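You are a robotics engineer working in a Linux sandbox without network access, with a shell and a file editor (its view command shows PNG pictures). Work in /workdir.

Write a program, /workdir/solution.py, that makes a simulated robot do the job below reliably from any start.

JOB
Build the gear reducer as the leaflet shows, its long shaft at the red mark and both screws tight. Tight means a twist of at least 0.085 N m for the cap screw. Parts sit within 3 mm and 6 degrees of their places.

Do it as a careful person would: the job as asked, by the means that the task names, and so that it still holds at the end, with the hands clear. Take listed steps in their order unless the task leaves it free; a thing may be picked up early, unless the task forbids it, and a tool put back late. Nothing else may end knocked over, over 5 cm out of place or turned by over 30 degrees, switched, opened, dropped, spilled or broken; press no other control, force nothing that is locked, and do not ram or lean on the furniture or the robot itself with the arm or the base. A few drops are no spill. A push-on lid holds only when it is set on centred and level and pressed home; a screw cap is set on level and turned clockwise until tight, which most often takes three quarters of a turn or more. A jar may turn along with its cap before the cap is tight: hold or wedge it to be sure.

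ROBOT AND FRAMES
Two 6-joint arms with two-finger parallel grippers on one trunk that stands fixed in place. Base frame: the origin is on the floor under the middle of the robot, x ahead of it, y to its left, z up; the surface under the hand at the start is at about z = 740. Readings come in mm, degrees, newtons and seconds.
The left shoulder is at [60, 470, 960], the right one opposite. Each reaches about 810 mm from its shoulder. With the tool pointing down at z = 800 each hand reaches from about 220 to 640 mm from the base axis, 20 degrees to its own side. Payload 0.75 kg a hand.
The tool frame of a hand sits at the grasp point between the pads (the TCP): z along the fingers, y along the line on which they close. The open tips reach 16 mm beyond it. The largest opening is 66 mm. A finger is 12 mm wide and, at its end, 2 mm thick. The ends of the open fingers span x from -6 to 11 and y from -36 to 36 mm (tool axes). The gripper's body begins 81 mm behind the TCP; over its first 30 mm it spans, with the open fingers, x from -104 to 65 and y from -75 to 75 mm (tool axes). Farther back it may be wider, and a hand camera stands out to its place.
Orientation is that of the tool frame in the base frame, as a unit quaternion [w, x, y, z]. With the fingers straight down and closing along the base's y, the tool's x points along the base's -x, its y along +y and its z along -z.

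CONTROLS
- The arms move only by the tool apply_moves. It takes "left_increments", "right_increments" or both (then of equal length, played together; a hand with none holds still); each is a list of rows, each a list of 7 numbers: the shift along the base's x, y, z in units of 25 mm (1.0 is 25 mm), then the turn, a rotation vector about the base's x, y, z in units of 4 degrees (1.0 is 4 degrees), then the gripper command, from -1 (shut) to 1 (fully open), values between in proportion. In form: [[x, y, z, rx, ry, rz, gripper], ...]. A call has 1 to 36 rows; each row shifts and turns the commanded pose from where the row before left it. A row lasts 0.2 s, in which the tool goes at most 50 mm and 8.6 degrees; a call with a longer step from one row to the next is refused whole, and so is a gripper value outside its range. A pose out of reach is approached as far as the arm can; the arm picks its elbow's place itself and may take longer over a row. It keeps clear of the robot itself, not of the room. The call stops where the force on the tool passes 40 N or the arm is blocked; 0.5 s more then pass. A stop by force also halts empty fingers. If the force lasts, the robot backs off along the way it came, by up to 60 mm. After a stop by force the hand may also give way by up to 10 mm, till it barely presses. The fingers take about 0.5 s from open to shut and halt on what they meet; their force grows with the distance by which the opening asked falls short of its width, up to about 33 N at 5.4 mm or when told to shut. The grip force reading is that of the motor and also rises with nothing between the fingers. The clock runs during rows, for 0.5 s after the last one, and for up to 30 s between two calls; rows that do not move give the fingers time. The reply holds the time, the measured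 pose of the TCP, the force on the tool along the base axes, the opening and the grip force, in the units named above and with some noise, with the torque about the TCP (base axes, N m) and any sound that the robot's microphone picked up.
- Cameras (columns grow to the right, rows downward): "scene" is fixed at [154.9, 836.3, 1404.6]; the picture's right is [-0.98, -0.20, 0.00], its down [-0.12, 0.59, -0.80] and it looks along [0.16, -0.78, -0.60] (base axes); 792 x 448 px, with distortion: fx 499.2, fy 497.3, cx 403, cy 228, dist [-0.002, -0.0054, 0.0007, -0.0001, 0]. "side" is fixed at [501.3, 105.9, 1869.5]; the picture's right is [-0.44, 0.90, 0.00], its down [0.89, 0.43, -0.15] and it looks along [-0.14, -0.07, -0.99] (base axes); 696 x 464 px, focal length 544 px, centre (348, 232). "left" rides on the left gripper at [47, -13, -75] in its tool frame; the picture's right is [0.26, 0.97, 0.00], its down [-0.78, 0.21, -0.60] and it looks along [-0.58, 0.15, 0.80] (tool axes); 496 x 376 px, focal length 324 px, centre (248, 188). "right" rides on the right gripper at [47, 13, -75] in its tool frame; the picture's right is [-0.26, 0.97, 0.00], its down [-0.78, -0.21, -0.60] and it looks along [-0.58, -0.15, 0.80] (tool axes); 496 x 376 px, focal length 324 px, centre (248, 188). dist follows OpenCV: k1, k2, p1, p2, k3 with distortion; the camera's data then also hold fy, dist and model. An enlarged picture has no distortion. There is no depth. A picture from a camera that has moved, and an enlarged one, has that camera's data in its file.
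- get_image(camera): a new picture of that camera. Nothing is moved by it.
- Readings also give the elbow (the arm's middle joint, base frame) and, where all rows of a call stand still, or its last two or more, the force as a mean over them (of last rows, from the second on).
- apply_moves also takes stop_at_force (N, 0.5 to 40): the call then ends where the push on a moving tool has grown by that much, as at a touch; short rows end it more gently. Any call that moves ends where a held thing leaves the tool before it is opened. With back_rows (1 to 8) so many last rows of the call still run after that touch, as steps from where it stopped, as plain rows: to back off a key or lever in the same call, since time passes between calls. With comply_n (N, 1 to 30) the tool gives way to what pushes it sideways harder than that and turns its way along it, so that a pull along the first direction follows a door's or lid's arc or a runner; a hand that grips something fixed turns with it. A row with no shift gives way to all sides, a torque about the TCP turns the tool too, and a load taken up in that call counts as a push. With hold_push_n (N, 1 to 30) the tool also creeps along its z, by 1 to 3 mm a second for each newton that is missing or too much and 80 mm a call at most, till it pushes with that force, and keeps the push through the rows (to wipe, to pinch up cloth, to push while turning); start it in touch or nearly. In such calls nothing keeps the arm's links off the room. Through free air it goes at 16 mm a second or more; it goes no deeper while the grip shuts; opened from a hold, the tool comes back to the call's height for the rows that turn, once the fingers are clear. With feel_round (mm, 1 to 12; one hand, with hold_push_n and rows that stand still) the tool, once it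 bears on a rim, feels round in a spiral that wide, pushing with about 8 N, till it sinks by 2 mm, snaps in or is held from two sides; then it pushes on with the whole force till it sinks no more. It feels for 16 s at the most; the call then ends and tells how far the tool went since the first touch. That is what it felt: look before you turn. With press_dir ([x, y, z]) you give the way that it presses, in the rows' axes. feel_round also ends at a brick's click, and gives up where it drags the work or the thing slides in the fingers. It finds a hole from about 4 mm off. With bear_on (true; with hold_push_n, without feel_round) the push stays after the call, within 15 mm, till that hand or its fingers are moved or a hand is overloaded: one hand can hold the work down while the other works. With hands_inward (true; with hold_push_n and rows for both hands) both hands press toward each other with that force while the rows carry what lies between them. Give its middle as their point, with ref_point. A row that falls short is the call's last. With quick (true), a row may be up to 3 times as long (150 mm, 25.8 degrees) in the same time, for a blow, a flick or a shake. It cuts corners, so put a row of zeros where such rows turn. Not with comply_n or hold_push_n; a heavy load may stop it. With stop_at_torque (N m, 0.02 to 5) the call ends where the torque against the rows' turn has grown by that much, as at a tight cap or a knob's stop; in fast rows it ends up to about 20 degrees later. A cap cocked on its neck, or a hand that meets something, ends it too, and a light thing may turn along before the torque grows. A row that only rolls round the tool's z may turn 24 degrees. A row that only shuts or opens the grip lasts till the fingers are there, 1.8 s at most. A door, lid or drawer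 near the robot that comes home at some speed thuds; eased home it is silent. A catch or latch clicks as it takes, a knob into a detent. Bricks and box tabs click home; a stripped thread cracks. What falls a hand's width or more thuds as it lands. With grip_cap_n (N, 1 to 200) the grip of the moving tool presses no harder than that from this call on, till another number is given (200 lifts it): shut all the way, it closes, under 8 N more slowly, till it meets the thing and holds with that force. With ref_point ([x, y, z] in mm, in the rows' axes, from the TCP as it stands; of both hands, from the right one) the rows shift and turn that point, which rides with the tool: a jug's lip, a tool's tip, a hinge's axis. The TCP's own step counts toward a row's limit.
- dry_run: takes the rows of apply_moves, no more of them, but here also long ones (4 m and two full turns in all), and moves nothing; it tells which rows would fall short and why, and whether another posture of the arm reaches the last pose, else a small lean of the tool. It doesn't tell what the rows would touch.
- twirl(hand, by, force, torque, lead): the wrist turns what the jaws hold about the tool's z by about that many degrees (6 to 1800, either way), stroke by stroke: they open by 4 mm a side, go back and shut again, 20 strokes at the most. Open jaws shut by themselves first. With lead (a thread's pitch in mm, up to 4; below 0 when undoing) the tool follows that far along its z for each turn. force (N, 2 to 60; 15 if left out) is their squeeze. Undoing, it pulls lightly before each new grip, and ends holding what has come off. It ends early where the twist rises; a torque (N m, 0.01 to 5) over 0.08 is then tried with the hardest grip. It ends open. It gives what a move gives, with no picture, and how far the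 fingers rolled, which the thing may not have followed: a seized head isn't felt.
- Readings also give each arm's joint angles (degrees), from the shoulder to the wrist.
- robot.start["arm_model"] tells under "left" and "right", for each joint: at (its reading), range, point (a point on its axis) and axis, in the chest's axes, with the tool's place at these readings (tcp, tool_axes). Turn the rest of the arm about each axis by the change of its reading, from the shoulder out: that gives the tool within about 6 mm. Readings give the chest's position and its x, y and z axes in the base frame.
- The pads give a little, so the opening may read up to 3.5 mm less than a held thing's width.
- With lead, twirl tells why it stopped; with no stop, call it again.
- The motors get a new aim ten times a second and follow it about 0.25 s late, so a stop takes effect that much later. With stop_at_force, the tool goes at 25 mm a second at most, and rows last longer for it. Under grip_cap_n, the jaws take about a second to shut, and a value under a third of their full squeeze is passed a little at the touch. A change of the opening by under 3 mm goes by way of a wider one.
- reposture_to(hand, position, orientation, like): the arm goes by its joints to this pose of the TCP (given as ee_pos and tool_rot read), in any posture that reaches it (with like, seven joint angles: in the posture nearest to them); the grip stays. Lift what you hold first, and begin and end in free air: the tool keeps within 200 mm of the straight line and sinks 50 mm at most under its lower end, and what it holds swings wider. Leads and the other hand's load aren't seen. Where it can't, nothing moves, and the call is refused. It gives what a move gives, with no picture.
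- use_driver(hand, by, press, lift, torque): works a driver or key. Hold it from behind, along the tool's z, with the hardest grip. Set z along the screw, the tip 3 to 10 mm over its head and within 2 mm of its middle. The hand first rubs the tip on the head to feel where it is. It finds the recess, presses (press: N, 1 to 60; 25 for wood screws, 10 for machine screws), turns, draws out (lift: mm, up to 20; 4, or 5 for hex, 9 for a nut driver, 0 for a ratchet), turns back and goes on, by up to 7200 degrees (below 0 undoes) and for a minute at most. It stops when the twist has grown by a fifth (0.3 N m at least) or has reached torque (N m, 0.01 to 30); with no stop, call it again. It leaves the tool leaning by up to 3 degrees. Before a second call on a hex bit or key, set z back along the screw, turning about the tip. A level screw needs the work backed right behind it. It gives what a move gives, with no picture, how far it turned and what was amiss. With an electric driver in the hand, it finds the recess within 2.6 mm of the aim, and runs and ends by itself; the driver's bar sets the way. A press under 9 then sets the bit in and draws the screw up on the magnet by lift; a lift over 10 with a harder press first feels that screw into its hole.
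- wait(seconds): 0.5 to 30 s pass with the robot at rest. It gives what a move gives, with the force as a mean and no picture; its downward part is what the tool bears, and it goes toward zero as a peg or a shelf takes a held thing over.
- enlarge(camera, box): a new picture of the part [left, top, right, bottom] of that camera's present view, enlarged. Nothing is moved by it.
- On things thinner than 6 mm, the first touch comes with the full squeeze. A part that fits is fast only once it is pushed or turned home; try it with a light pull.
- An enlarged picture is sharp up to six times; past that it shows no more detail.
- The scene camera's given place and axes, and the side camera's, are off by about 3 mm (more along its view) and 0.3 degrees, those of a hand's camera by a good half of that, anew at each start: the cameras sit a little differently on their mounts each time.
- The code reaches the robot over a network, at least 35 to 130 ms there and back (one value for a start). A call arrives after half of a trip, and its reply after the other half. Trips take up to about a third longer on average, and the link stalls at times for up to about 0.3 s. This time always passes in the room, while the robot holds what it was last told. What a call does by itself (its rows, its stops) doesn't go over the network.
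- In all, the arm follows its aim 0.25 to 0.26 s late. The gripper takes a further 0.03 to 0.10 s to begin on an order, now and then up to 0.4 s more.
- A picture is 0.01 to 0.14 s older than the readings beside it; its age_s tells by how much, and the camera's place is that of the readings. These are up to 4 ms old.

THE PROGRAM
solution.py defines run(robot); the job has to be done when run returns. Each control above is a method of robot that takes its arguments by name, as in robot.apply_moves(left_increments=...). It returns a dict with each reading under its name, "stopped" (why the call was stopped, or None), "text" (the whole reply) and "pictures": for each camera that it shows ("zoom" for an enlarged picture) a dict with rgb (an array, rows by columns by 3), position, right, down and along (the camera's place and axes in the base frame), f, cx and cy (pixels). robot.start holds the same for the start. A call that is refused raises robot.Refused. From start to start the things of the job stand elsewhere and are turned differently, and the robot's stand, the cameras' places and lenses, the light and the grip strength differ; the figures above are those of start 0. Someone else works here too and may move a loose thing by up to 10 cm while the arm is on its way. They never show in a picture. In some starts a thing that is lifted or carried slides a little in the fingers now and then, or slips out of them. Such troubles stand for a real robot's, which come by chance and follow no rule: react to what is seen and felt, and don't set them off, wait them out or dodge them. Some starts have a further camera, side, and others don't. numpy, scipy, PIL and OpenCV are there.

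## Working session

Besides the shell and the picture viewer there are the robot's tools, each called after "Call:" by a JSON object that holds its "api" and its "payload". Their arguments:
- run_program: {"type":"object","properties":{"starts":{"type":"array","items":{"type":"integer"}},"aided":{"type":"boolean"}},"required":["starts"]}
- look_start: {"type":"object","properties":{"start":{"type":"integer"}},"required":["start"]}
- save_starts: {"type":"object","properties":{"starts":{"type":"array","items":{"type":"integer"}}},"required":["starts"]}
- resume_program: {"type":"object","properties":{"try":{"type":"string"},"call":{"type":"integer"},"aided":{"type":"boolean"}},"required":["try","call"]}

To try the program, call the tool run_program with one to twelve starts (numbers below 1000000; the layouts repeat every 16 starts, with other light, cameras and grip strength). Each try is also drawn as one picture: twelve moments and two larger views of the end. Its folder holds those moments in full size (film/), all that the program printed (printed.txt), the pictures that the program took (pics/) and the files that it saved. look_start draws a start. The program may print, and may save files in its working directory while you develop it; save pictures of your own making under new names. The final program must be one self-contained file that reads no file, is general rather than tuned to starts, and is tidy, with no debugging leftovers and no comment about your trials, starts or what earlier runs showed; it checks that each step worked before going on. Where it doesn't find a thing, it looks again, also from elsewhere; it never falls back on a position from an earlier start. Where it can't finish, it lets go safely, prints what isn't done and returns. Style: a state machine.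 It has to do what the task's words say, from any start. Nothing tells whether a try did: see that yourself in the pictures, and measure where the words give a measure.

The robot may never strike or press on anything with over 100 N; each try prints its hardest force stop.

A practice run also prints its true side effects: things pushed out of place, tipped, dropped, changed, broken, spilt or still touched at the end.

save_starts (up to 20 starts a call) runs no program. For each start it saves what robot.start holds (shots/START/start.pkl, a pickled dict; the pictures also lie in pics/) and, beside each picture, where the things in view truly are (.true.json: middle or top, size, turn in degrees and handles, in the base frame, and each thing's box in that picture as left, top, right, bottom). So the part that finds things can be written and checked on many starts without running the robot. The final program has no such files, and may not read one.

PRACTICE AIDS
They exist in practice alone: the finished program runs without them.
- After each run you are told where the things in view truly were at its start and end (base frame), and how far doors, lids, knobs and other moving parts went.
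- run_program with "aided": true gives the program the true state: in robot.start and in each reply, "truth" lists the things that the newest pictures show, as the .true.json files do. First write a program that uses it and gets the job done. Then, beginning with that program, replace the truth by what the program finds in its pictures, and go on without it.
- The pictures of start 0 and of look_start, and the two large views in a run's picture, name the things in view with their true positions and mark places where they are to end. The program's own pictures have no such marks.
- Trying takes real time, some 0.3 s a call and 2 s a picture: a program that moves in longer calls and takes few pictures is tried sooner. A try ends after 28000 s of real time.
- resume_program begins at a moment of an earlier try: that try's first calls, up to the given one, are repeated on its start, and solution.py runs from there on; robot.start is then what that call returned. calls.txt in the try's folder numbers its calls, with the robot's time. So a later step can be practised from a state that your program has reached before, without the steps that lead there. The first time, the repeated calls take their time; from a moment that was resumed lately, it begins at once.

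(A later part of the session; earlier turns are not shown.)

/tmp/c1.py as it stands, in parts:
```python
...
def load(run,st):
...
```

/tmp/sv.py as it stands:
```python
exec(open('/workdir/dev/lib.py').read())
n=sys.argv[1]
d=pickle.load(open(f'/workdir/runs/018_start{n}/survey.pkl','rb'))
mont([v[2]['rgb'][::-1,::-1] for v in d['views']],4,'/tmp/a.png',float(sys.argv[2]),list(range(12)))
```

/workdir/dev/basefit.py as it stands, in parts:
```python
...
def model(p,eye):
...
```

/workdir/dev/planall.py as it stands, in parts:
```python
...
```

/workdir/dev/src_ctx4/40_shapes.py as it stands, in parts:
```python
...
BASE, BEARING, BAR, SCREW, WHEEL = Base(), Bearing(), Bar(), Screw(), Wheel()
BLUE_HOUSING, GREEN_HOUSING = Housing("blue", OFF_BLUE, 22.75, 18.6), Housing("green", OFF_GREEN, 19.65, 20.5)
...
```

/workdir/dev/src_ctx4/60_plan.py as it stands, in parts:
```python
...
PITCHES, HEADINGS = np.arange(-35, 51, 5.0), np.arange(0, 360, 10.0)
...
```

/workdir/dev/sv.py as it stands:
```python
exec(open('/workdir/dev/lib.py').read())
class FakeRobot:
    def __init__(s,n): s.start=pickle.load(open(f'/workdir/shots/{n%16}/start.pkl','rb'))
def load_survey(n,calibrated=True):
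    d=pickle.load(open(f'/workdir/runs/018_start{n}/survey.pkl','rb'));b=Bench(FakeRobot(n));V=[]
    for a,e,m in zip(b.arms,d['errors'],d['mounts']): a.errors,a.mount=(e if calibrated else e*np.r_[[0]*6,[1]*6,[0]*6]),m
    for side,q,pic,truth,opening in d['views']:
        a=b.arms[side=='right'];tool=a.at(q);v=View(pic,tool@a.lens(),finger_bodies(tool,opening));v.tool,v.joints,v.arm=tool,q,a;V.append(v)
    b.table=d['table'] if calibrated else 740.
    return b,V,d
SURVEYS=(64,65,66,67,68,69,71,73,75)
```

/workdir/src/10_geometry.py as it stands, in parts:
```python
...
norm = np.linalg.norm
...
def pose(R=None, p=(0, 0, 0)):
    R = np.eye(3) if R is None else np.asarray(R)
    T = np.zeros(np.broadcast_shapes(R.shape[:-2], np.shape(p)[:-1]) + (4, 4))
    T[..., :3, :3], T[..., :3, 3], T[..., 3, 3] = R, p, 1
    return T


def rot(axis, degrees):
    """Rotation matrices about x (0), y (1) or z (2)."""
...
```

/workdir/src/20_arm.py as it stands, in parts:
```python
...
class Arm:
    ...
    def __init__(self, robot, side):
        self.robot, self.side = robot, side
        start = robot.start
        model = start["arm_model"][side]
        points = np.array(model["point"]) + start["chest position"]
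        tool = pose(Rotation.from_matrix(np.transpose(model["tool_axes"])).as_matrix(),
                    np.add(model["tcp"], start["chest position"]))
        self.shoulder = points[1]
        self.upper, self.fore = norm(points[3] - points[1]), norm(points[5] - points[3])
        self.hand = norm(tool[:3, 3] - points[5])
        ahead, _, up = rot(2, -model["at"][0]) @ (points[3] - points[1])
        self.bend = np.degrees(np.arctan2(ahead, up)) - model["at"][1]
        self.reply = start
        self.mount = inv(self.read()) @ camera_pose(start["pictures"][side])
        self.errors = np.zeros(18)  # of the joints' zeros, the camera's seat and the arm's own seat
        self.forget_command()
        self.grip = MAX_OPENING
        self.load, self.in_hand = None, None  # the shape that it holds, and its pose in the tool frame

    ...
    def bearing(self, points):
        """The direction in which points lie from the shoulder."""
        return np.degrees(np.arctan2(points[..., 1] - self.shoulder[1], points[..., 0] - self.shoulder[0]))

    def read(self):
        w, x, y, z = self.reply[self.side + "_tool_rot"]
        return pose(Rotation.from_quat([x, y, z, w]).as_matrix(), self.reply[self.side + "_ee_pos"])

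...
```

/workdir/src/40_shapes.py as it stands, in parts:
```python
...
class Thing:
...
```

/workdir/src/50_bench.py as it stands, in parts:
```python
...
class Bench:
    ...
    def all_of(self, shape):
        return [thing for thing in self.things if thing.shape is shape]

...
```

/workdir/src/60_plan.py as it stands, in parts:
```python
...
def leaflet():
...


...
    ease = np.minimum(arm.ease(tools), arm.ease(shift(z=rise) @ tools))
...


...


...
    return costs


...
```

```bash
    show("search", view)  #dev
    for area, paint, pixel in sorted(view.patches(bench.table + 12), key=lambda patch: -patch[0]):
        wanted, point = missing(), view.on_level(pixel, bench.table)
        shapes = [shape for shape in dict.fromkeys([*wanted, *(NOTICED if bench.things else ())])
                  if shape.paint == paint and shape.patch[0] < area < shape.patch[1]]
        if not shapes or point[0] < 100 or min(norm(point[:2] - other.shoulder[:2]) for other in bench.arms) > 800:
            continue
        seated = [Thing(thing.shape, bench.reducer.pose @ thing.pose) for thing in bench.reducer.shape.things]
        known = [body for thing in bench.things + seated for body in thing.bodies()
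                 if thing is not bench.reducer and paint in (thing.shape.paint, "odd")]
        if unhidden(point[None], view.T[:3, 3], view.screens + known, 1.0)[0]:
            thing = identify(bench, arm, view, shapes, pixel)
            if thing:
                set_on_support(bench, thing, view.T[:3, 3])
                register(bench, thing, wanted)


def search(bench, missing, near=None, looks=24):
    """Looks over the table from one place after another, first near the point, till nothing is missing."""
    cells = np.column_stack(grid(np.arange(190, 740, 30), np.arange(-630, 631, 30), [bench.table + 10]))
    interest = np.ones(len(cells)) if near is None else 0.003 + np.exp(-norm(cells[:, :2] - near[:2], axis=1) / 70)
    options = []
    for arm in bench.arms:
        bearing, reach, pitch, turn = grid(np.arange(-72, 13, 12), (290, 390, 480), (-20, 0), (-30, 0, 30))
        bearing = bearing * np.sign(arm.shoulder[1])
        points = np.c_[arm.shoulder[:2] + reach[:, None] * unit(bearing), np.full(len(reach), bench.table + 250)]
        tools = hand_pose(points, bearing + turn, pitch)
        for tool in tools[arm.ease(tools) > 3]:
            view = bench.view_from(arm, tool)
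            seen = view.inside(view.pixels(cells), 35) & (norm(cells - view.T[:3, 3], axis=1) < 480)
            seen[seen] = unhidden(cells[seen], view.T[:3, 3], finger_bodies(tool, MAX_OPENING), 7)
            options.append((arm, tool, seen))

    def gain(option):
        other, goal, covered = option
        return interest[covered].sum() / (1 + norm(goal[:3, 3] - other.tool()[:3, 3]) / 600 + 0.6 * (other is not arm))

    for _ in range(looks):
        if not missing():
            return
        arm, tool, seen = options.pop(int(np.argmax([gain(option) for option in options])))
        arm.grip = MAX_OPENING
        bench.make_way_for(arm)
        bench.travel(arm, tool)
        notice(bench, arm, missing)
        interest[seen] *= 0.15


def inspect(bench, arm, thing):
    """Measures the pose of a loose thing under the hand; takes it off the list if it isn't there."""
    shape, old = thing.shape, thing.pose
    view, others = bench.look(arm, surroundings(thing, 14)), bench.bodies(thing)
    turns = shape.turns(old)
    guesses = about(middle_of(thing), spin(turns[np.abs(turns) < 9.1])) @ old
    match = fit(view, shape, guesses, (3, 3, 90, 20, 20, 4) if is_upright(old) else LYING, 14, others)
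    match = fit(view, shape, match.pose, (3, 3, 90, 20, 20, 4) if is_upright(old) else LYING, 0, others)
    T = match.pose
    level = min((old[2, 3], bench.support(T[:3, 3], thing)), key=lambda z: abs(z - T[2, 3]))
    if match.quality > 0.45 and abs(level - T[2, 3]) < 5 and tilt_of(T) < 6:
        eye = view.T[:3, 3]
        T = upright(eye + (T[:3, 3] - eye) * (level - eye[2]) / (T[2, 3] - eye[2]), yaw_of(T))
        match = fit(view, shape, T, (0.3, 0.3, 90, 20, 20, 1), 0, others, shape.pinch)
        T = upright([*carry(match.pose, [[0, 0, shape.pinch]])[0, :2], level], yaw_of(match.pose))
    say("  inspect", shape.name, match.quality, match.count, to_twist(inv(old) @ match.pose), show(shape.name, view, (shape, match.pose, others)))  #dev
    if match.quality < 0.48 or match.count < 14:
        bench.things.remove(thing)
        raise Lost(shape, old[:3, 3], "isn't where it was")
    thing.pose = T


def sight_load(bench, arm):
    """Measures how the load sits in the fingers, where it may have slid or swivelled; tells whether that worked."""
    shape = arm.load
    slides = shift(z=-np.arange(0, shape.height - shape.pinch + 1, 5.0))
    view = bench.look(arm, np.vstack([surroundings(Thing(shape, arm.held().pose @ T), 6) for T in slides[[0, -1]]]))
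    others, spread = bench.bodies(), (3, 3, 3, 2, 2, 2)

    def best(poses):
        rough = fit(view, shape, view.tool @ poses, spread, 3, others, shape.pinch)
        return fit(view, shape, rough.pose, spread, 0, others, shape.pinch)

    match = best(arm.in_hand)
    if match.quality < 0.7:
        swivels = about(PINCH, pose(rot(1, np.arange(-24, 25, 8.0))))
        other = best(swivels[:, None] @ arm.in_hand @ slides)
        match = other if other.quality > match.quality + 0.12 and other.count > match.count else match
    say("  held", match.quality, match.count, to_twist(inv(view.tool @ arm.in_hand @ shift(z=shape.pinch)) @ match.pose @ shift(z=shape.pinch)), arm.opening(), show("held", view, (shape, match.pose, others)))  #dev
    if match.quality > 0.5 and match.count > 15:
        arm.in_hand = inv(view.tool) @ match.pose
        return True
    return False


def sight_base(bench, arm, point, wide=False):
    """Measures the reducer's pose in a picture of the part round the point; tells whether enough of it showed."""
    reducer, old = bench.reducer, bench.reducer.pose
    view = bench.look(arm, None if wide else point + box_points(-70, 70, -70, 70, -30, 0, 140))
    others = (Thing(arm.load, view.tool @ arm.in_hand).bodies() if arm.load else []) + bench.bodies(reducer)
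    match = fit(view, reducer.shape, old, (0.3, 0.3, 1.5, 4, 4, 1), 5, others)
    if wide and match.quality < 0.6:
        for span, turns in ((25, np.arange(-8, 9, 2)), (110, np.arange(-30, 31, 3))):
            rough = fit(view, reducer.shape, old @ spin(turns), (0.3, 0.3, 9, 90, 90, 1), span, others)
            other = fit(view, reducer.shape, rough.pose, (0.3, 0.3, 1.5, 4, 4, 1), 5, others)
            match = other if other.count > match.count and match.quality < 0.6 else match
    say("  base", match.quality, match.count, to_twist(inv(old) @ match.pose), show("base", view, (reducer.shape, match.pose, others)))  #dev
    if match.quality > 0.5 and match.count > 45:
        here = carry(inv(old), [point])
        reducer.pose = upright([0, 0, old[2, 3]], yaw_of(match.pose))
        reducer.pose[:2, 3] += (carry(match.pose, here) - carry(reducer.pose, here))[0, :2]
        return True
    return False
E
cat > src/60_plan.py <<'E'


# ---------------------------------------------------------------- the leaflet's steps, and how to hold things for them

class Step:
    """A shape's place on the base. Catches are the levels at which it may hang on its way down, each with its cure."""

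    def __init__(self, shape, along, level, catches, play=2.5, slop=2.8, yaw=0.0):
        self.shape, self.along, self.place = shape, along, upright([along, 0, level], yaw)
        self.catches = [(height - level, cure) for height, cure in catches]
        self.entry = self.catches[0][0]
        self.play = play  # it is let go at most this far above its place
        self.slop = slop  # and must then be seen at most this far above or below


class Tightening:
    def __init__(self, along):
        self.shape, self.along = SCREW, along


def leaflet():
    first, middle, last = Base.seats
    housings = list(zip((BLUE_HOUSING, GREEN_HOUSING, BLUE_HOUSING), Base.seats))
    foot, lower, upper, posts, top = 24.0, 43.0, 65.0, Base.height, Base.height + BAR.height
    long, short, hexagon = (foot + LONG_SHAFT.height, "feel"), (foot + SHORT_SHAFT.height, "feel"), (foot + 64.5, "roll")
    return ([Step(shape, x, Base.plate, [(18, "feel")], 1.8, 1.7, 90) for shape, x in housings]
            + [Step(BEARING, x, 28, [(Base.plate + shape.height, "feel")], shape.height - 16.5, 2.2) for shape, x in housings]
            + [Step(shape, x, foot, [(40, "feel")], slop=5) for shape, x in zip((LONG_SHAFT, SHORT_SHAFT, STEPPED_SHAFT), Base.seats)]
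            + [Step(SMALL_GEAR, first, lower, [long, short, hexagon]),
               Step(LARGE_GEAR, middle, lower, [short, hexagon, (lower + 8, "roll")]),
               Step(SMALL_GEAR, middle, upper, [short, hexagon]),
               Step(LARGE_GEAR, last, upper, [short, hexagon, (upper + 8, "roll")]),
               Step(BAR, 0, posts, [long, short])]
            + [Step(SCREW, x, top - SCREW.shank + THREAD, [(top, "feel"), (posts, "feel")], slop=5) for x in Base.posts]
            + [Tightening(x) for x in Base.posts]
            + [Step(WHEEL, first, short[0], [(long[0] - 1, "roll")])])


THREAD = 6.5  # how far a screw stands out when it rests on the start of its thread
PITCHES, HEADINGS = np.arange(-35, 61, 5.0), np.arange(0, 360, 10.0)
GAP, RELEASE_GAP = 7.0, 4.0  # between each open finger and the thing
HOVER = 18.0  # how far over the first catch a held thing is lined up
HAND_OVER = 3.0  # what setting a thing down and taking it again adds to the strain of a plan


def hand_on(shape, T, heading, pitch):
    """The tool on a thing at T; the heading counts from the thing's own turn."""
    return T @ hand_pose(np.array([0, 0, shape.pinch]), heading, pitch)


def every_grip(shape, T):
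    """The tool poses on a thing at T, by pitch (rows) and heading."""
    pitch, heading = np.meshgrid(PITCHES, HEADINGS, indexing="ij")
    return hand_on(shape, T, heading, pitch)


def strain(arm, tools, rise):
    """How awkward it is for the arm to be at the tool poses, and up to rise above them; infinite out of reach."""
    ease = np.minimum(arm.ease(tools), arm.ease(shift(z=rise) @ tools))
    turned = tools @ pose(DOWN)
    askew = wrap(yaw_of(turned) - arm.bearing(tools[..., :3, 3]))
    return np.where(ease > 0, (tilt_of(turned) / 25) ** 2 + (askew / 80) ** 2 + np.maximum(0, 2 - ease / 10) ** 2, np.inf)


def awkwardness(bench, arm, tools, rise, points, without=None):
    """The strain, and more where the points of the hand have little room."""
    costs = strain(arm, tools, rise)
    usable = np.isfinite(costs)
    room = bench.clearance(tools[usable], points, 9, without)
    costs[usable] += np.where(room < 0.7, np.inf, (3 - room / 3) ** 2 / 2)
    return costs


def taking(bench, arm, thing):
    shape = thing.shape
    costs = awkwardness(bench, arm, every_grip(shape, thing.pose), 35, hand_points(shape.width + 2 * GAP))
    level = np.abs(every_grip(shape, thing.pose)[..., 2, 1]) < 0.2
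    return np.where(level & ((HEADINGS % 180 == 0) | (shape is not BAR)), costs, np.inf)


def putting(bench, arm, step, tools):
    """The awkwardness of tool poses at a step's place; their last axis goes once round it."""
    costs = awkwardness(bench, arm, tools, step.entry + HOVER, hand_points(step.shape.width + 2 * RELEASE_GAP, False))
    if any(cure == "roll" for _, cure in step.catches):
        costs = costs + sum(2.0 * np.isinf(np.roll(costs, k, -1)) for k in (-3, -2, -1, 1, 2, 3))
    return costs


def setting_down(bench, arm, shape, tools, without=None):
    return awkwardness(bench, arm, tools, 35, hand_points(shape.width + 2 * GAP), without)


def pair(shape, take, put):
    """The best way to take and to put at one pitch: its cost, the pitch's row and the two headings' columns."""
    total = take[:, :, None] + put[:, None, :]
    if shape.period == 180:
        total = np.where((HEADINGS[:, None] - HEADINGS) % 180 == 0, total, np.inf)
    return (total.min(), *np.unravel_index(total.argmin(), total.shape))


def free_spots(bench, shape, without=None):
    """Places on the table with room for the shape, and what the lack of more room costs at each."""
    spots = np.column_stack(grid(np.arange(200, 700, 25), np.arange(-600, 601, 25), [bench.table]))
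    planes = ConvexHull(bench.area).equations
    spots = spots[(spots[:, :2] @ planes[:, :2].T + planes[:, 2]).max(1) < -shape.radius / 3]
    room = bench.clearance(pose(p=spots), [[0, 0, 99]], 1, without) * 0 + 99
    for T, solid in bench.bodies(without):
        outline = ConvexHull(carry(T, solid.corners)[:, :2]).equations
        room = np.minimum(room, (spots[:, :2] @ outline[:, :2].T + outline[:, 2]).max(1) - min(shape.radius, 45))
    return spots[room > 12], (np.maximum(0, 70 - room[room > 12]) / 30) ** 2


def likely_spots(spots, costs, count):
    """The cheapest spots that lie some way from each other."""
    chosen = []
    for k in np.argsort(costs)[:np.isfinite(costs).sum()]:
        if len(chosen) < count and all(norm(spots[k] - other) > 60 for other in chosen):
            chosen.append(spots[k])
    return chosen


class Leg:
    """An arm takes a thing with a grip, to its place or, where there is a spot, to that spot on the table."""

    def __init__(self, cost, arm, thing, row, column, spot=None):
        self.cost, self.arm, self.thing, self.spot = cost, arm, thing, spot
        self.pitch, self.heading = PITCHES[row], HEADINGS[column]


def legs_by_a_spot(bench, shape, thing, first, take, second, put):
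    """Legs that bring the thing to where it can be taken again, by the second arm, and put in its place."""
    spots, costs = free_spots(bench, shape, thing)
    for arm, other_end in ((first, take), (second, put)):
        tools = hand_pose(spots[:, None] + [0, 0, shape.pinch], arm.bearing(spots)[:, None], PITCHES)
        costs = costs + (strain(arm, tools, 35) + other_end.min(1)).min(1)
    for spot in likely_spots(spots, costs, 3):
        down, up = (setting_down(bench, arm, shape, every_grip(shape, pose(p=spot)), thing) for arm in (first, second))
        for k in range(18 if shape.period == 180 else 1):
            cost, row, column, _ = pair(shape, take, np.roll(down, -k, 1))
            cost += pair(shape, np.roll(up, -k, 1), put)[0] + HAND_OVER * (2 if shape is SCREW else 1)
            yield Leg(cost, first, thing, row, column, upright(spot, HEADINGS[k]))


def best_leg(bench, step, variety):
    """The next leg toward doing the step, or None; with variety, grips a little less than the best get their turn."""
    shape, chance = step.shape, np.random.default_rng(variety)
    puts = {arm: putting(bench, arm, step, every_grip(shape, bench.reducer.pose @ step.place)) for arm in bench.arms}
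    takes = {(arm, thing): taking(bench, arm, thing) + min(variety, 3) * chance.random(puts[arm].shape)
             for arm in bench.arms for thing in bench.all_of(shape)}
    legs = []
    for (arm, thing), take in takes.items():
        cost, row, column, _ = pair(shape, take, puts[arm])
        legs.append(Leg(cost, arm, thing, row, column))
    first, thing = min(takes, key=lambda key: takes[key].min())
    second = min(puts, key=lambda arm: puts[arm].min())
    if shape is not BAR and takes[first, thing].min() + puts[second].min() + HAND_OVER < min(leg.cost for leg in legs):
        legs += legs_by_a_spot(bench, shape, thing, first, takes[first, thing], second, puts[second])
    return min((leg for leg in legs if np.isfinite(leg.cost)), key=lambda leg: leg.cost, default=None)


def aim_at_place(bench, arm, step):
    """The pose in which the arm had best seat its load, or None if it can't."""
    turns = np.array([0.0, 180.0]) if step.shape.period == 180 else HEADINGS
    poses = bench.reducer.pose @ step.place @ spin(turns)
    costs = putting(bench, arm, step, poses @ inv(arm.in_hand))
    return turns[costs.argmin()] if np.isfinite(costs.min()) else None


def aim_at_table(bench, arm, spot=None):
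    """The pose in which the arm had best set its load down, on the spot if it can; or None."""
    shape = arm.load
    spots, costs = free_spots(bench, shape)
    costs = costs + strain(arm, upright(spots[:, None], HEADINGS[::3]) @ inv(arm.in_hand), 35).min(1)
    choices = [upright(point, HEADINGS) for point in likely_spots(spots, costs, 4)]
    if spot is not None:
        choices.insert(0, spot @ spin(np.array([0.0, 180.0]) if shape.period == 180 else HEADINGS))
    for poses in choices:
        costs = awkwardness(bench, arm, poses @ inv(arm.in_hand), 35, hand_points(shape.width + 2 * RELEASE_GAP, False))
        if np.isfinite(costs.min()):
            return poses[costs.argmin()]
    return None


def vantage(bench, arm, tool, point):
    """A pose near the tool's, with the load above all of the reducer, from which much of that shows round the point."""
    reducer = bench.reducer
    ahead = np.r_[unit(yaw_of(tool @ pose(DOWN))), 0]
    lowest = carry(tool, bench.moving_points(arm))[:, 2].min()
    back, side, up = grid((0, 40, 80, 120), (-40, 0, 40), max(bench.table + 135 - lowest, 0) + np.array([0, 30]))
    tools = pose(p=np.outer(-back, ahead) + np.outer(side, np.cross([0, 0, 1], ahead)) + np.outer(up, [0, 0, 1])) @ tool
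    points = carry(reducer.pose, own_edges(reducer.shape, carry(inv(reducer.pose), [(tools[0] @ arm.lens())[:3, 3]])[0])[:, :3])
    weights = np.where(norm(points[:, :2] - point[:2], axis=1) < 80, 1.0, 0.4)
    scores = 20 * np.minimum(arm.ease(tools) - 2, 0) - np.hypot(back, side) / 3 - up / 3
    scores += 5 * (bench.clearance(tools, bench.moving_points(arm), 12) - 12)
    for k, option in enumerate(tools):
        view = bench.view_from(arm, option)
        load = Thing(arm.load, option @ arm.in_hand).bodies() if arm.load else []
        seen = view.inside(view.pixels(points)) & unhidden(points, view.T[:3, 3], view.screens + load, 1)
        scores[k] += min(weights[seen].sum(), 140)
    return tools[scores.argmax()]


def stroke_plan(bench, head):
    """The arm, pitch and headings (from, to) with which a screw's head is best turned; None if no arm reaches it."""
    options = []
    for arm in bench.arms:
        for pitch in np.arange(0, 56, 5.0):
            headings = arm.bearing(head) + np.arange(-140, 141, 5.0)
            tools = hand_pose(head, headings, pitch)
            fine = np.isfinite(strain(arm, tools, 12))
            fine[fine] = bench.clearance(tools[fine], hand_points(SCREW.width + 2 * RELEASE_GAP, False), 5) > 2
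            ends = np.flatnonzero(np.diff(np.r_[0, fine, 0])).reshape(-1, 2)
            options += [(headings[b - 1] - headings[a] - 1.5 * pitch, arm, pitch, headings[b - 1], headings[a])
                        for a, b in ends if b - a > 4]
    return max(options, key=lambda option: option[0])[1:] if options else None
E
python3 - <<'E'
s=open('/workdir/src/60_plan.py').read()
s=s.replace("room = bench.clearance(pose(p=spots), [[0, 0, 99]], 1, without) * 0 + 99","room = np.full(len(spots), 99.0)")
open('/workdir/src/60_plan.py','w').write(s)
E
cat > dev/planall.py <<'E'
exec(open('/workdir/dev/sv.py').read())
say=lambda *a:None
names={'ball bearing':BEARING,'long shaft':LONG_SHAFT,'short shaft':SHORT_SHAFT,'stepped shaft':STEPPED_SHAFT,'small gear':SMALL_GEAR,'large gear':LARGE_GEAR,'bridge bar':BAR,'hand wheel':WHEEL}
BLOCKS={}
for o in pickle.load(open('/workdir/dev/det.pkl','rb')):
    if o[2]=='tool block' and o[5]>.55: BLOCKS[o[0]%16]=o[7]
def layout(n):
    b=Bench(FakeRobot(n));seen=[]
    for m in (n,n+16):
      for f in glob.glob(f'/workdir/shots/{m}/pics/*.true.json'):
        T=json.load(open(f));T=T['things'] if isinstance(T,dict) else T
        for t in T:
            if any(t['name']==k and norm(np.subtract(t['centre'],c))<12 for k,c in seen): continue
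            seen.append((t['name'],t['centre']));P=upright([*t['centre'][:2],t['foot_top_z'][0]],t['yaw'])
            if t['name']=='reducer base': b.reducer.pose=P;b.things.append(b.reducer);continue
            s=names.get(t['name']) or (BLUE_HOUSING if t['size'][2]>21 else GREEN_HOUSING);b.things.append(Thing(s,P))
            if s is BAR: b.things.append(Thing(STICKS,P@shift(z=-12)))
            if s is LONG_SHAFT: b.things.append(Thing(RACK,P@shift(z=-6)))
    if n in BLOCKS:
        P=upright([*BLOCKS[n][:2,3],740],yaw_of(BLOCKS[n]));b.things+=[Thing(TOOL_BLOCK,P)]+[Thing(s,P@T) for s,T in COMES_WITH[TOOL_BLOCK]]
    b.area=np.array([t.pose[:2,3] for t in b.things]);return b
if __name__=='__main__':
  for n in map(int,sys.argv[1:]):
    b=layout(n);t0=time.time();out=f'L{n} ({len(b.things)}) '
    for st in leaflet():
        if isinstance(st,Tightening):
            r=stroke_plan(b,carry(b.reducer.pose,[[st.along,0,105]])[0]);out+='| T '+(f'{r[0].side[0]} p{r[1]:.0f} {r[2]-r[3]:.0f}deg ' if r else 'NONE ');continue
        if not b.all_of(st.shape): out+='| ? ';continue
        out+='| '+st.shape.name.split()[-1][:3]+' '
        for k in range(3):
            leg=best_leg(b,st,0)
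            if leg is None: out+='NONE ';b.things.remove(b.all_of(st.shape)[0]);break
            out+=f'{leg.arm.side[0]}{leg.pitch:.0f}:{leg.cost:.0f}'+('>' if leg.spot is not None else ' ')
            if leg.spot is None: b.things.remove(leg.thing);break
            leg.thing.pose=leg.spot
        b.reducer.shape.things.append(Thing(st.shape,st.place))
    print(out,f'{time.time()-t0:.0f}s',flush=True)
E
python3 -c "
import pickle;pickle.dump(pickle.load(open('/tmp/det64.pkl','rb'))+pickle.load(open('/tmp/det68.pkl','rb')),open('/workdir/dev/det.pkl','wb'))"
rm src/70_fitting.py; export OMP_NUM_THREADS=1 OPENBLAS_NUM_THREADS=1; python3 dev/planall.py 0 1 2 3 4 5 6 7 > /tmp/p1 & python3 dev/planall.py 8 9 10 11 12 13 14 15 >/tmp/p2; wait; cat /tmp/p1 /tmp/p2
```

```text
L0 (21) | hou l25:9 | hou NONE | hou NONE | bea l15:7 | bea NONE | bea NONE | sha l20:3 | sha l20:6 | sha l15:7>r20:2 | gea r35:15 | gea r15:4 | gea r15:3 | gea r0:2 | bar r15:2 | scr r40:8 | scr r10:2 | T l p0 280deg | T r p0 280deg | whe r30:4  8s
L1 (21) | hou l5:17>r45:13 | hou l0:19>r45:15 | hou l35:12 | bea l0:14>r35:10 | bea l40:11 | bea l25:9 | sha l25:11>r30:4 | sha l35:8 | sha l25:5 | gea r35:12 | gea r50:20 | gea r40:17 | gea r45:20>l25:6 | bar NONE | scr r35:6 | scr r40:16>l20:2 | T r p30 130deg | T l p25 130deg | whe r30:3  11s
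L2 (21) | hou NONE | hou NONE | hou NONE | bea l20:20>r35:10 | bea NONE | bea NONE | sha l25:7 | sha l20:10>r20:2 | sha l15:7>r15:1 | gea r35:17 | gea r20:6 | gea r20:4 | gea r5:3 | bar r25:4 | scr r45:9 | scr r0:0 | T l p20 120deg | T r p0 280deg | whe r35:6  5s
L3 (21) | hou l20:18>r40:9 | hou l20:13>r30:5 | hou r30:9 | bea l0:15>r35:10 | bea l10:10>r30:5 | bea l10:9>r20:4 | sha l40:10 | sha l20:10>r25:3 | sha l15:7>r20:2 | gea r45:25 | gea r25:12 | gea r25:5 | gea r10:3 | bar r25:4 | scr r10:12>l25:6 | scr r10:2 | T l p35 80deg | T r p0 280deg | whe r45:8  13s
L4 (21) | hou l25:9 | hou NONE | hou NONE | bea l25:8 | bea r45:14 | bea NONE | sha l25:4 | sha l35:9 | sha l20:13>r35:7 | gea r20:16>l25:10 | gea r50:20 | gea r50:16 | gea r45:9 | bar l40:11 | scr r25:12>l20:3 | scr r35:5 | T l p0 280deg | T r p40 90deg | whe r20:10>l25:5  7s
L5 (21) | hou l25:8 | hou NONE | hou NONE | bea l25:8 | bea l45:12 | bea NONE | sha l25:4 | sha l35:9 | sha l15:7>r25:3 | gea r0:11>l25:9 | gea r35:13 | gea r35:7 | gea r25:5 | bar l40:12 | scr r10:9>l20:2 | scr r20:2 | T l p0 280deg | T r p35 130deg | whe r0:8>l25:5  9s
L6 (18) | hou r20:4 | hou l20:8>r15:2 | hou l20:8>r5:1 | bea l15:9>r20:4 | bea l20:9>r10:1 | bea l25:11>r0:1 | sha l5:5>r20:2 | sha l10:4>r10:1 | sha l10:4>r10:1 | gea r15:6 | gea r5:3 | gea r5:2 | gea r0:1 | bar r10:1 | ? | ? | T l p25 130deg | T r p0 280deg | whe r25:8  13s
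L7 (21) | hou r0:1 | hou NONE | hou r20:3 | bea r10:2 | bea NONE | bea NONE | sha r55:15 | sha r35:6 | sha NONE | gea r0:1 | gea r0:3 | gea r0:1 | gea r-15:5 | bar r5:1 | scr r0:0 | scr r20:2 | T r p0 280deg | T r p30 120deg | whe r0:0  6s
L8 (18) | hou l35:11 | hou NONE | hou NONE | bea l25:8 | bea l25:17>r30:5 | bea NONE | sha l20:5 | sha l30:7 | sha l20:7>r20:2 | gea r15:14>l25:9 | gea r35:15 | gea r30:5 | gea r15:3 | bar r30:5 | ? | ? | T l p10 160deg | T r p0 280deg | whe r15:9>l20:4  8s
L9 (21) | hou r0:1 | hou r35:12>r0:1 | hou r20:3 | bea NONE | bea NONE | bea NONE | sha r50:13 | sha r35:7 | sha NONE | gea r0:1 | gea r-10:2 | gea r0:1 | gea r-15:5 | bar r0:0 | scr r-5:0 | scr r20:2 | T r p0 280deg | T r p30 130deg | whe r0:0  6s
L10 (18) | hou l10:7 | hou l30:12 | hou l0:13>r25:7 | bea l10:5 | bea l25:7 | bea NONE | sha l15:2 | sha l20:5 | sha l15:7>r20:2 | gea r10:11>l20:7 | gea r40:14 | gea r30:5 | gea r15:4 | bar l25:7 | ? | ? | T l p0 280deg | T r p0 280deg | whe r5:8>l20:4  7s
L11 (21) | hou NONE | hou r30:7 | hou NONE | bea r0:1 | bea r25:4 | bea r35:10 | sha r35:7 | sha r20:3 | sha NONE | gea r0:1 | gea r-5:2 | gea r0:1 | gea r-15:3 | bar r0:1 | scr r5:0 | scr r5:1 | T r p0 280deg | T r p0 280deg | whe r0:0  5s
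L12 (18) | hou r30:7 | hou NONE | hou l10:13>r35:7 | bea l0:13>r25:6 | bea l0:12>r25:4 | bea l15:16>r30:6 | sha l15:10>r25:3 | sha l20:11>r20:3 | sha l15:9>r30:4 | gea r0:1 | gea r10:3 | gea r10:2 | gea r30:8 | bar r10:1 | ? | ? | T r p0 280deg | T r p50 80deg | whe r0:0  6s
L13 (18) | hou l5:2 | hou l15:3 | hou l25:6 | bea l0:2 | bea l15:3 | bea l30:9 | sha l5:0 | sha l10:1 | sha l15:3 | gea r35:11>l5:2 | gea r20:6 | gea r20:4 | gea r5:2 | bar l15:2 | ? | ? | T l p0 280deg | T r p0 280deg | whe r40:8  6s
L14 (18) | hou l30:19>r35:8 | hou l30:18>r35:7 | hou l30:24>r40:11 | bea l0:15>r35:8 | bea l15:15>r35:7 | bea l15:20>r40:12 | sha l20:12>r30:4 | sha l25:15>r30:4 | sha l15:14>r40:8 | gea r15:3 | gea r35:13 | gea r30:10 | gea r40:15 | bar r35:7 | ? | ? | T r p0 280deg | T l p40 70deg | whe r15:1  7s
L15 (18) | hou r40:10 | hou l25:15>r30:5 | hou l5:10>r30:6 | bea r30:7 | bea l0:9>r30:5 | bea NONE | sha l10:9>r30:5 | sha l15:8>r25:3 | sha l10:6>r20:2 | gea r35:12 | gea r20:6 | gea r20:3 | gea r10:3 | bar r25:4 | ? | ? | T l p35 100deg | T r p0 280deg | whe r30:4  9s
```

```bash
cd /workdir; cat > /tmp/d.py <<'E'
__name__='x';exec(open('/workdir/dev/planall.py').read())
for n in (0,2,9):
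    b=layout(n);print('layout',n,b.reducer.pose[:3,3],len(free_spots(b,BEARING)[0]),len(free_spots(b,BLUE_HOUSING)[0]))
    for st in leaflet()[:9]:
        s=st.shape;o=s.name
        for arm in b.arms:
            T=every_grip(s,b.reducer.pose@st.place);c=putting(b,arm,st,T);k=np.unravel_index(c.argmin(),c.shape);o+=f' | {arm.side} put {c.min():.1f} p{PITCHES[k[0]]} (strain {strain(arm,T,st.entry+18).min():.1f}, d {norm(T[7,0,:2,3]-arm.shoulder[:2]):.0f}) take '+str([(round(float(taking(b,arm,t).min()),1),int(norm(t.pose[:2,3]-arm.shoulder[:2]))) for t in b.all_of(s)])
        print(o);b.reducer.shape.things.append(Thing(s,st.place))
E
python3 /tmp/d.py
```

```text
layout 0 [397.  48. 740.] 77 19
blue housing | left put 6.0 p25.0 (strain 3.7, d 498) take [(0.7, 228), (1.0, 340)] | right put 2.9 p35.0 (strain 2.9, d 671) take [(inf, 872), (inf, 781)]
green housing | left put inf p-35.0 (strain inf, d 542) take [(0.6, 248)] | right put 1.0 p20.0 (strain 1.0, d 619) take [(inf, 790)]
blue housing | left put inf p-35.0 (strain inf, d 589) take [(0.7, 228), (1.0, 340)] | right put 0.4 p5.0 (strain 0.2, d 569) take [(inf, 872), (inf, 781)]
bearing | left put 5.0 p15.0 (strain 3.3, d 498) take [(0.3, 283), (inf, 546), (inf, 509)] | right put 4.3 p30.0 (strain 2.6, d 667) take [(inf, 920), (inf, 743), (inf, 786)]
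bearing | left put 5.6 p30.0 (strain 5.3, d 542) take [(0.3, 283), (inf, 546), (inf, 509)] | right put 1.0 p20.0 (strain 0.9, d 615) take [(inf, 920), (inf, 743), (inf, 786)]
bearing | left put inf p-35.0 (strain inf, d 589) take [(0.3, 283), (inf, 546), (inf, 509)] | right put 0.7 p5.0 (strain 0.2, d 565) take [(inf, 920), (inf, 743), (inf, 786)]
long shaft | left put 2.0 p25.0 (strain 2.0, d 498) take [(1.1, 437)] | right put 2.0 p30.0 (strain 2.0, d 667) take [(inf, 905)]
short shaft | left put 4.0 p30.0 (strain 3.7, d 542) take [(1.5, 453)] | right put 0.7 p20.0 (strain 0.7, d 615) take [(inf, 850)]
stepped shaft | left put 7.2 p45.0 (strain 6.5, d 589) take [(0.9, 427)] | right put 0.1 p5.0 (strain 0.1, d 565) take [(inf, 961)]
layout 2 [443.  34. 740.] 100 26
blue housing | left put inf p-35.0 (strain inf, d 543) take [(1.1, 313), (1.1, 321)] | right put 3.6 p35.0 (strain 3.6, d 686) take [(inf, 1037), (inf, 809)]
green housing | left put inf p-35.0 (strain inf, d 583) take [(0.7, 227)] | right put 1.4 p25.0 (strain 1.4, d 635) take [(inf, 911)]
blue housing | left put inf p-35.0 (strain inf, d 625) take [(1.1, 313), (1.1, 321)] | right put 0.7 p10.0 (strain 0.4, d 585) take [(inf, 1037), (inf, 809)]
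bearing | left put inf p-35.0 (strain inf, d 543) take [(0.6, 295), (inf, 605), (inf, 596)] | right put 5.1 p35.0 (strain 3.3, d 682) take [(inf, 940), (inf, 965), (inf, 768)]
bearing | left put inf p-35.0 (strain inf, d 582) take [(0.6, 295), (inf, 605), (inf, 596)] | right put 1.5 p25.0 (strain 1.3, d 630) take [(inf, 940), (inf, 965), (inf, 768)]
bearing | left put inf p-35.0 (strain inf, d 626) take [(0.6, 295), (inf, 605), (inf, 596)] | right put 1.1 p10.0 (strain 0.4, d 581) take [(inf, 940), (inf, 965), (inf, 768)]
long shaft | left put 4.7 p30.0 (strain 4.7, d 543) take [(2.4, 463)] | right put 2.6 p35.0 (strain 2.6, d 682) take [(inf, 874)]
short shaft | left put inf p-35.0 (strain inf, d 582) take [(3.5, 492)] | right put 0.9 p20.0 (strain 0.9, d 630) take [(inf, 825)]
stepped shaft | left put inf p-35.0 (strain inf, d 626) take [(1.7, 440)] | right put 0.2 p10.0 (strain 0.2, d 581) take [(inf, 926)]
layout 9 [ 459. -141.  740.] 114 31
blue housing | left put inf p-35.0 (strain inf, d 755) take [(inf, 438), (inf, 503)] | right put 0.0 p0.0 (strain 0.0, d 460) take [(2.2, 624), (0.5, 523)]
green housing | left put inf p-35.0 (strain inf, d 727) take [(inf, 336)] | right put 0.0 p0.0 (strain 0.0, d 516) take [(5.5, 696)]
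blue housing | left put inf p-35.0 (strain inf, d 703) take [(inf, 438), (inf, 503)] | right put 0.3 p10.0 (strain 0.3, d 573) take [(2.2, 624), (0.5, 523)]
bearing | left put inf p-35.0 (strain inf, d 756) take [(inf, 267), (inf, 603), (inf, 389)] | right put 0.3 p0.0 (strain 0.0, d 464) take [(inf, 805), (inf, 799), (inf, 844)]
bearing | left put inf p-35.0 (strain inf, d 728) take [(inf, 267), (inf, 603), (inf, 389)] | right put 0.0 p0.0 (strain 0.0, d 520) take [(inf, 805), (inf, 799), (inf, 844)]
bearing | left put inf p-35.0 (strain inf, d 704) take [(inf, 267), (inf, 603), (inf, 389)] | right put 0.9 p10.0 (strain 0.2, d 577) take [(inf, 805), (inf, 799), (inf, 844)]
long shaft | left put inf p-35.0 (strain inf, d 756) take [(inf, 553)] | right put 0.0 p0.0 (strain 0.0, d 464) take [(7.9, 743)]
short shaft | left put inf p-35.0 (strain inf, d 728) take [(inf, 598)] | right put 0.0 p0.0 (strain 0.0, d 520) take [(4.1, 700)]
stepped shaft | left put inf p-35.0 (strain inf, d 704) take [(inf, 512)] | right put 0.1 p5.0 (strain 0.1, d 577) take [(inf, 787)]
```

```bash
cd /workdir; python3 - <<'E'
def sub(f,a,b,n=1):
    s=open(f).read();assert s.count(a)>=1,(f,a);open(f,'w').write(s.replace(a,b))
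sub('src/20_arm.py','''        ahead, _, up = rot(2, -model["at"][0]) @ (points[3] - points[1])
''','''        ahead, _, up = rot(2, -self.bearing(points[5])) @ (points[3] - points[1])
''')
E
cat > /tmp/d.py <<'E'
exec(open('/workdir/dev/sv.py').read())
for n in range(32):
    class R: start=pickle.load(open(f'/workdir/shots/{n}/start.pkl','rb'))
    b=Bench(R);print([round(float(a.bend),2) for a in b.arms],end='')
E
python3 /tmp/d.py; echo;  export OMP_NUM_THREADS=1 OPENBLAS_NUM_THREADS=1; python3 dev/planall.py 0 1 2 3 4 5 6 7 > /tmp/p1 & python3 dev/planall.py 8 9 10 11 12 13 14 15 >/tmp/p2; wait; cat /tmp/p1 /tmp/p2
```

```text
[11.23, 11.24][11.23, 11.23][11.23, 11.24][11.22, 11.23][11.23, 11.23][11.23, 11.23][11.23, 11.22][11.23, 11.23][11.23, 11.23][11.21, 11.23][11.22, 11.23][11.22, 11.22][11.23, 11.22][11.22, 11.22][11.22, 11.23][11.21, 11.23][11.23, 11.23][11.22, 11.23][11.23, 11.23][11.21, 11.22][11.23, 11.23][11.23, 11.21][11.23, 11.23][11.23, 11.24][11.24, 11.23][11.23, 11.22][11.22, 11.22][11.22, 11.23][11.23, 11.23][11.23, 11.24][11.24, 11.24][11.22, 11.22]
L0 (21) | hou l0:1 | hou l-5:2 | hou l15:5 | bea l0:0 | bea l5:0 | bea l5:3 | sha l0:0 | sha l0:0 | sha l10:1 | gea l20:4 | gea r15:4 | gea r15:3 | gea r0:2 | bar l0:1 | scr r10:7>l0:0 | scr r10:2 | T l p0 280deg | T r p0 280deg | whe r10:4>l0:0  15s
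L1 (21) | hou l40:10 | hou l0:8>l30:5 | hou l25:7 | bea l40:11 | bea l30:5 | bea l20:4 | sha l40:7 | sha l30:4 | sha l20:2 | gea r35:12 | gea r50:20 | gea r10:9>l30:6 | gea r45:17>l20:4 | bar l40:9 | scr r35:6 | scr r40:14>l10:1 | T r p30 130deg | T l p15 160deg | whe r30:3  14s
L2 (21) | hou l0:1 | hou l-15:5 | hou l20:3 | bea l0:1 | bea l15:2 | bea l20:3 | sha l0:0 | sha l5:0 | sha l15:1 | gea r0:5>l15:3 | gea r0:6>l20:4 | gea r20:4 | gea r5:3 | bar l10:1 | scr r0:6>l5:0 | scr r10:2 | T l p0 280deg | T r p0 280deg | whe r-15:5>l10:1  15s
L3 (21) | hou l25:6 | hou l25:6 | hou l5:8>r25:5 | bea l20:4 | bea l25:5 | bea l-10:8>r20:4 | sha l20:2 | sha l25:3 | sha l10:5>r15:1 | gea r0:7>l25:4 | gea r25:12 | gea r25:5 | gea r10:3 | bar r25:4 | scr r5:7>l15:1 | scr r10:2 | T l p15 140deg | T r p0 280deg | whe r0:5>l20:2  18s
L4 (21) | hou l10:2 | hou l25:4 | hou l35:8 | bea l10:2 | bea l20:3 | bea l35:11 | sha l10:1 | sha l20:2 | sha l30:6 | gea r20:8>l15:3 | gea r20:14>l25:9 | gea r10:9>l25:5 | gea r45:9 | bar l20:3 | scr r25:9>l0:0 | scr r35:5 | T l p0 280deg | T r p40 90deg | whe r20:6>l10:0  16s
L5 (21) | hou l10:2 | hou l20:6 | hou l35:8 | bea l10:2 | bea l20:4 | bea l10:12>r25:5 | sha l10:1 | sha l20:2 | sha l30:6 | gea r0:5>l10:2 | gea r35:13 | gea r0:6>l20:3 | gea r25:5 | bar l25:3 | scr r10:7>l5:0 | scr r20:2 | T l p0 280deg | T r p35 130deg | whe r0:4>l10:0  15s
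L6 (18) | hou r20:4 | hou l-10:6>r15:2 | hou l-10:6>r5:1 | bea l15:3 | bea l5:4>r10:1 | bea l10:5>r0:1 | sha l15:1 | sha l0:4>r10:1 | sha l0:3>r0:0 | gea r0:6>l15:3 | gea r5:3 | gea r5:2 | gea r0:1 | bar r10:1 | ? | ? | T l p0 280deg | T r p0 280deg | whe r25:8  15s
L7 (21) | hou r0:1 | hou l30:9>r5:1 | hou r20:3 | bea r10:2 | bea l10:4>r5:0 | bea l25:10>r10:2 | sha l0:3>r0:0 | sha l0:3>r5:0 | sha l0:4>r10:1 | gea r0:1 | gea r0:3 | gea r0:1 | gea r-15:5 | bar r5:1 | scr r0:0 | scr r20:2 | T r p0 280deg | T r p30 120deg | whe r0:0  14s
L8 (18) | hou l0:2 | hou l20:6 | hou l25:5 | bea l5:1 | bea l20:2 | bea l25:6 | sha l5:0 | sha l15:1 | sha l20:3 | gea r10:6>l5:2 | gea l30:6 | gea r30:5 | gea r15:3 | bar l15:2 | ? | ? | T l p0 280deg | T r p0 280deg | whe r10:4>l5:0  10s
L9 (21) | hou r0:1 | hou l0:4>r5:1 | hou r20:3 | bea l0:4>r0:1 | bea l-5:4>r10:1 | bea l10:7>r10:1 | sha l5:3>r5:0 | sha l10:4>r5:0 | sha l0:3>r5:0 | gea r0:1 | gea r-10:2 | gea r0:1 | gea r-15:5 | bar r0:0 | scr r-5:0 | scr r20:2 | T r p0 280deg | T r p30 130deg | whe r0:0  23s
L10 (18) | hou l0:1 | hou l0:1 | hou l15:4 | bea l0:0 | bea l10:1 | bea l-15:6 | sha l0:0 | sha l0:0 | sha l10:1 | gea r5:5>l0:1 | gea r5:5>l0:1 | gea r5:5>l0:1 | gea r15:4 | bar l0:0 | ? | ? | T l p0 280deg | T r p0 280deg | whe r0:3>l0:0  15s
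L11 (21) | hou l25:6 | hou l0:6>r20:3 | hou l0:6>r20:4 | bea r0:1 | bea r25:4 | bea l20:7>r0:1 | sha l25:3 | sha r20:3 | sha l0:3>r0:0 | gea r0:1 | gea r-5:2 | gea r0:1 | gea r-15:3 | bar r0:1 | scr r5:0 | scr r5:1 | T r p0 280deg | T r p0 280deg | whe r0:0  18s
L12 (18) | hou l30:5 | hou l20:4 | hou l5:3 | bea l10:5>r0:1 | bea l20:4 | bea l10:4 | sha l5:3>r0:0 | sha l20:2 | sha l10:1 | gea r0:1 | gea r10:3 | gea r10:2 | gea r30:8 | bar r10:1 | ? | ? | T r p0 280deg | T l p0 280deg | whe r0:0  12s
L13 (18) | hou l0:1 | hou l0:1 | hou l10:1 | bea l0:0 | bea l0:0 | bea l15:3 | sha l0:0 | sha l0:0 | sha l5:0 | gea r35:11>l0:1 | gea r20:6 | gea r20:4 | gea r5:2 | bar l0:1 | ? | ? | T l p0 280deg | T r p0 280deg | whe l30:5  10s
L14 (18) | hou l40:9 | hou l30:5 | hou l10:6 | bea l10:8>r25:4 | bea l25:4 | bea l15:5 | sha l10:5>r20:2 | sha l25:3 | sha l15:1 | gea r15:3 | gea r35:13 | gea r0:8>l30:5 | gea r30:11>l15:3 | bar r35:7 | ? | ? | T r p0 280deg | T l p0 280deg | whe r15:1  9s
L15 (18) | hou l25:7 | hou l15:7>r20:3 | hou l15:8>r10:3 | bea l25:6 | bea l35:7 | bea l0:8>r20:4 | sha l20:3 | sha l5:5>r20:2 | sha l15:5>r10:1 | gea r0:8>l25:5 | gea r20:6 | gea r20:3 | gea r10:3 | bar r25:4 | ? | ? | T l p20 150deg | T r p0 280deg | whe r30:4  10s
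```

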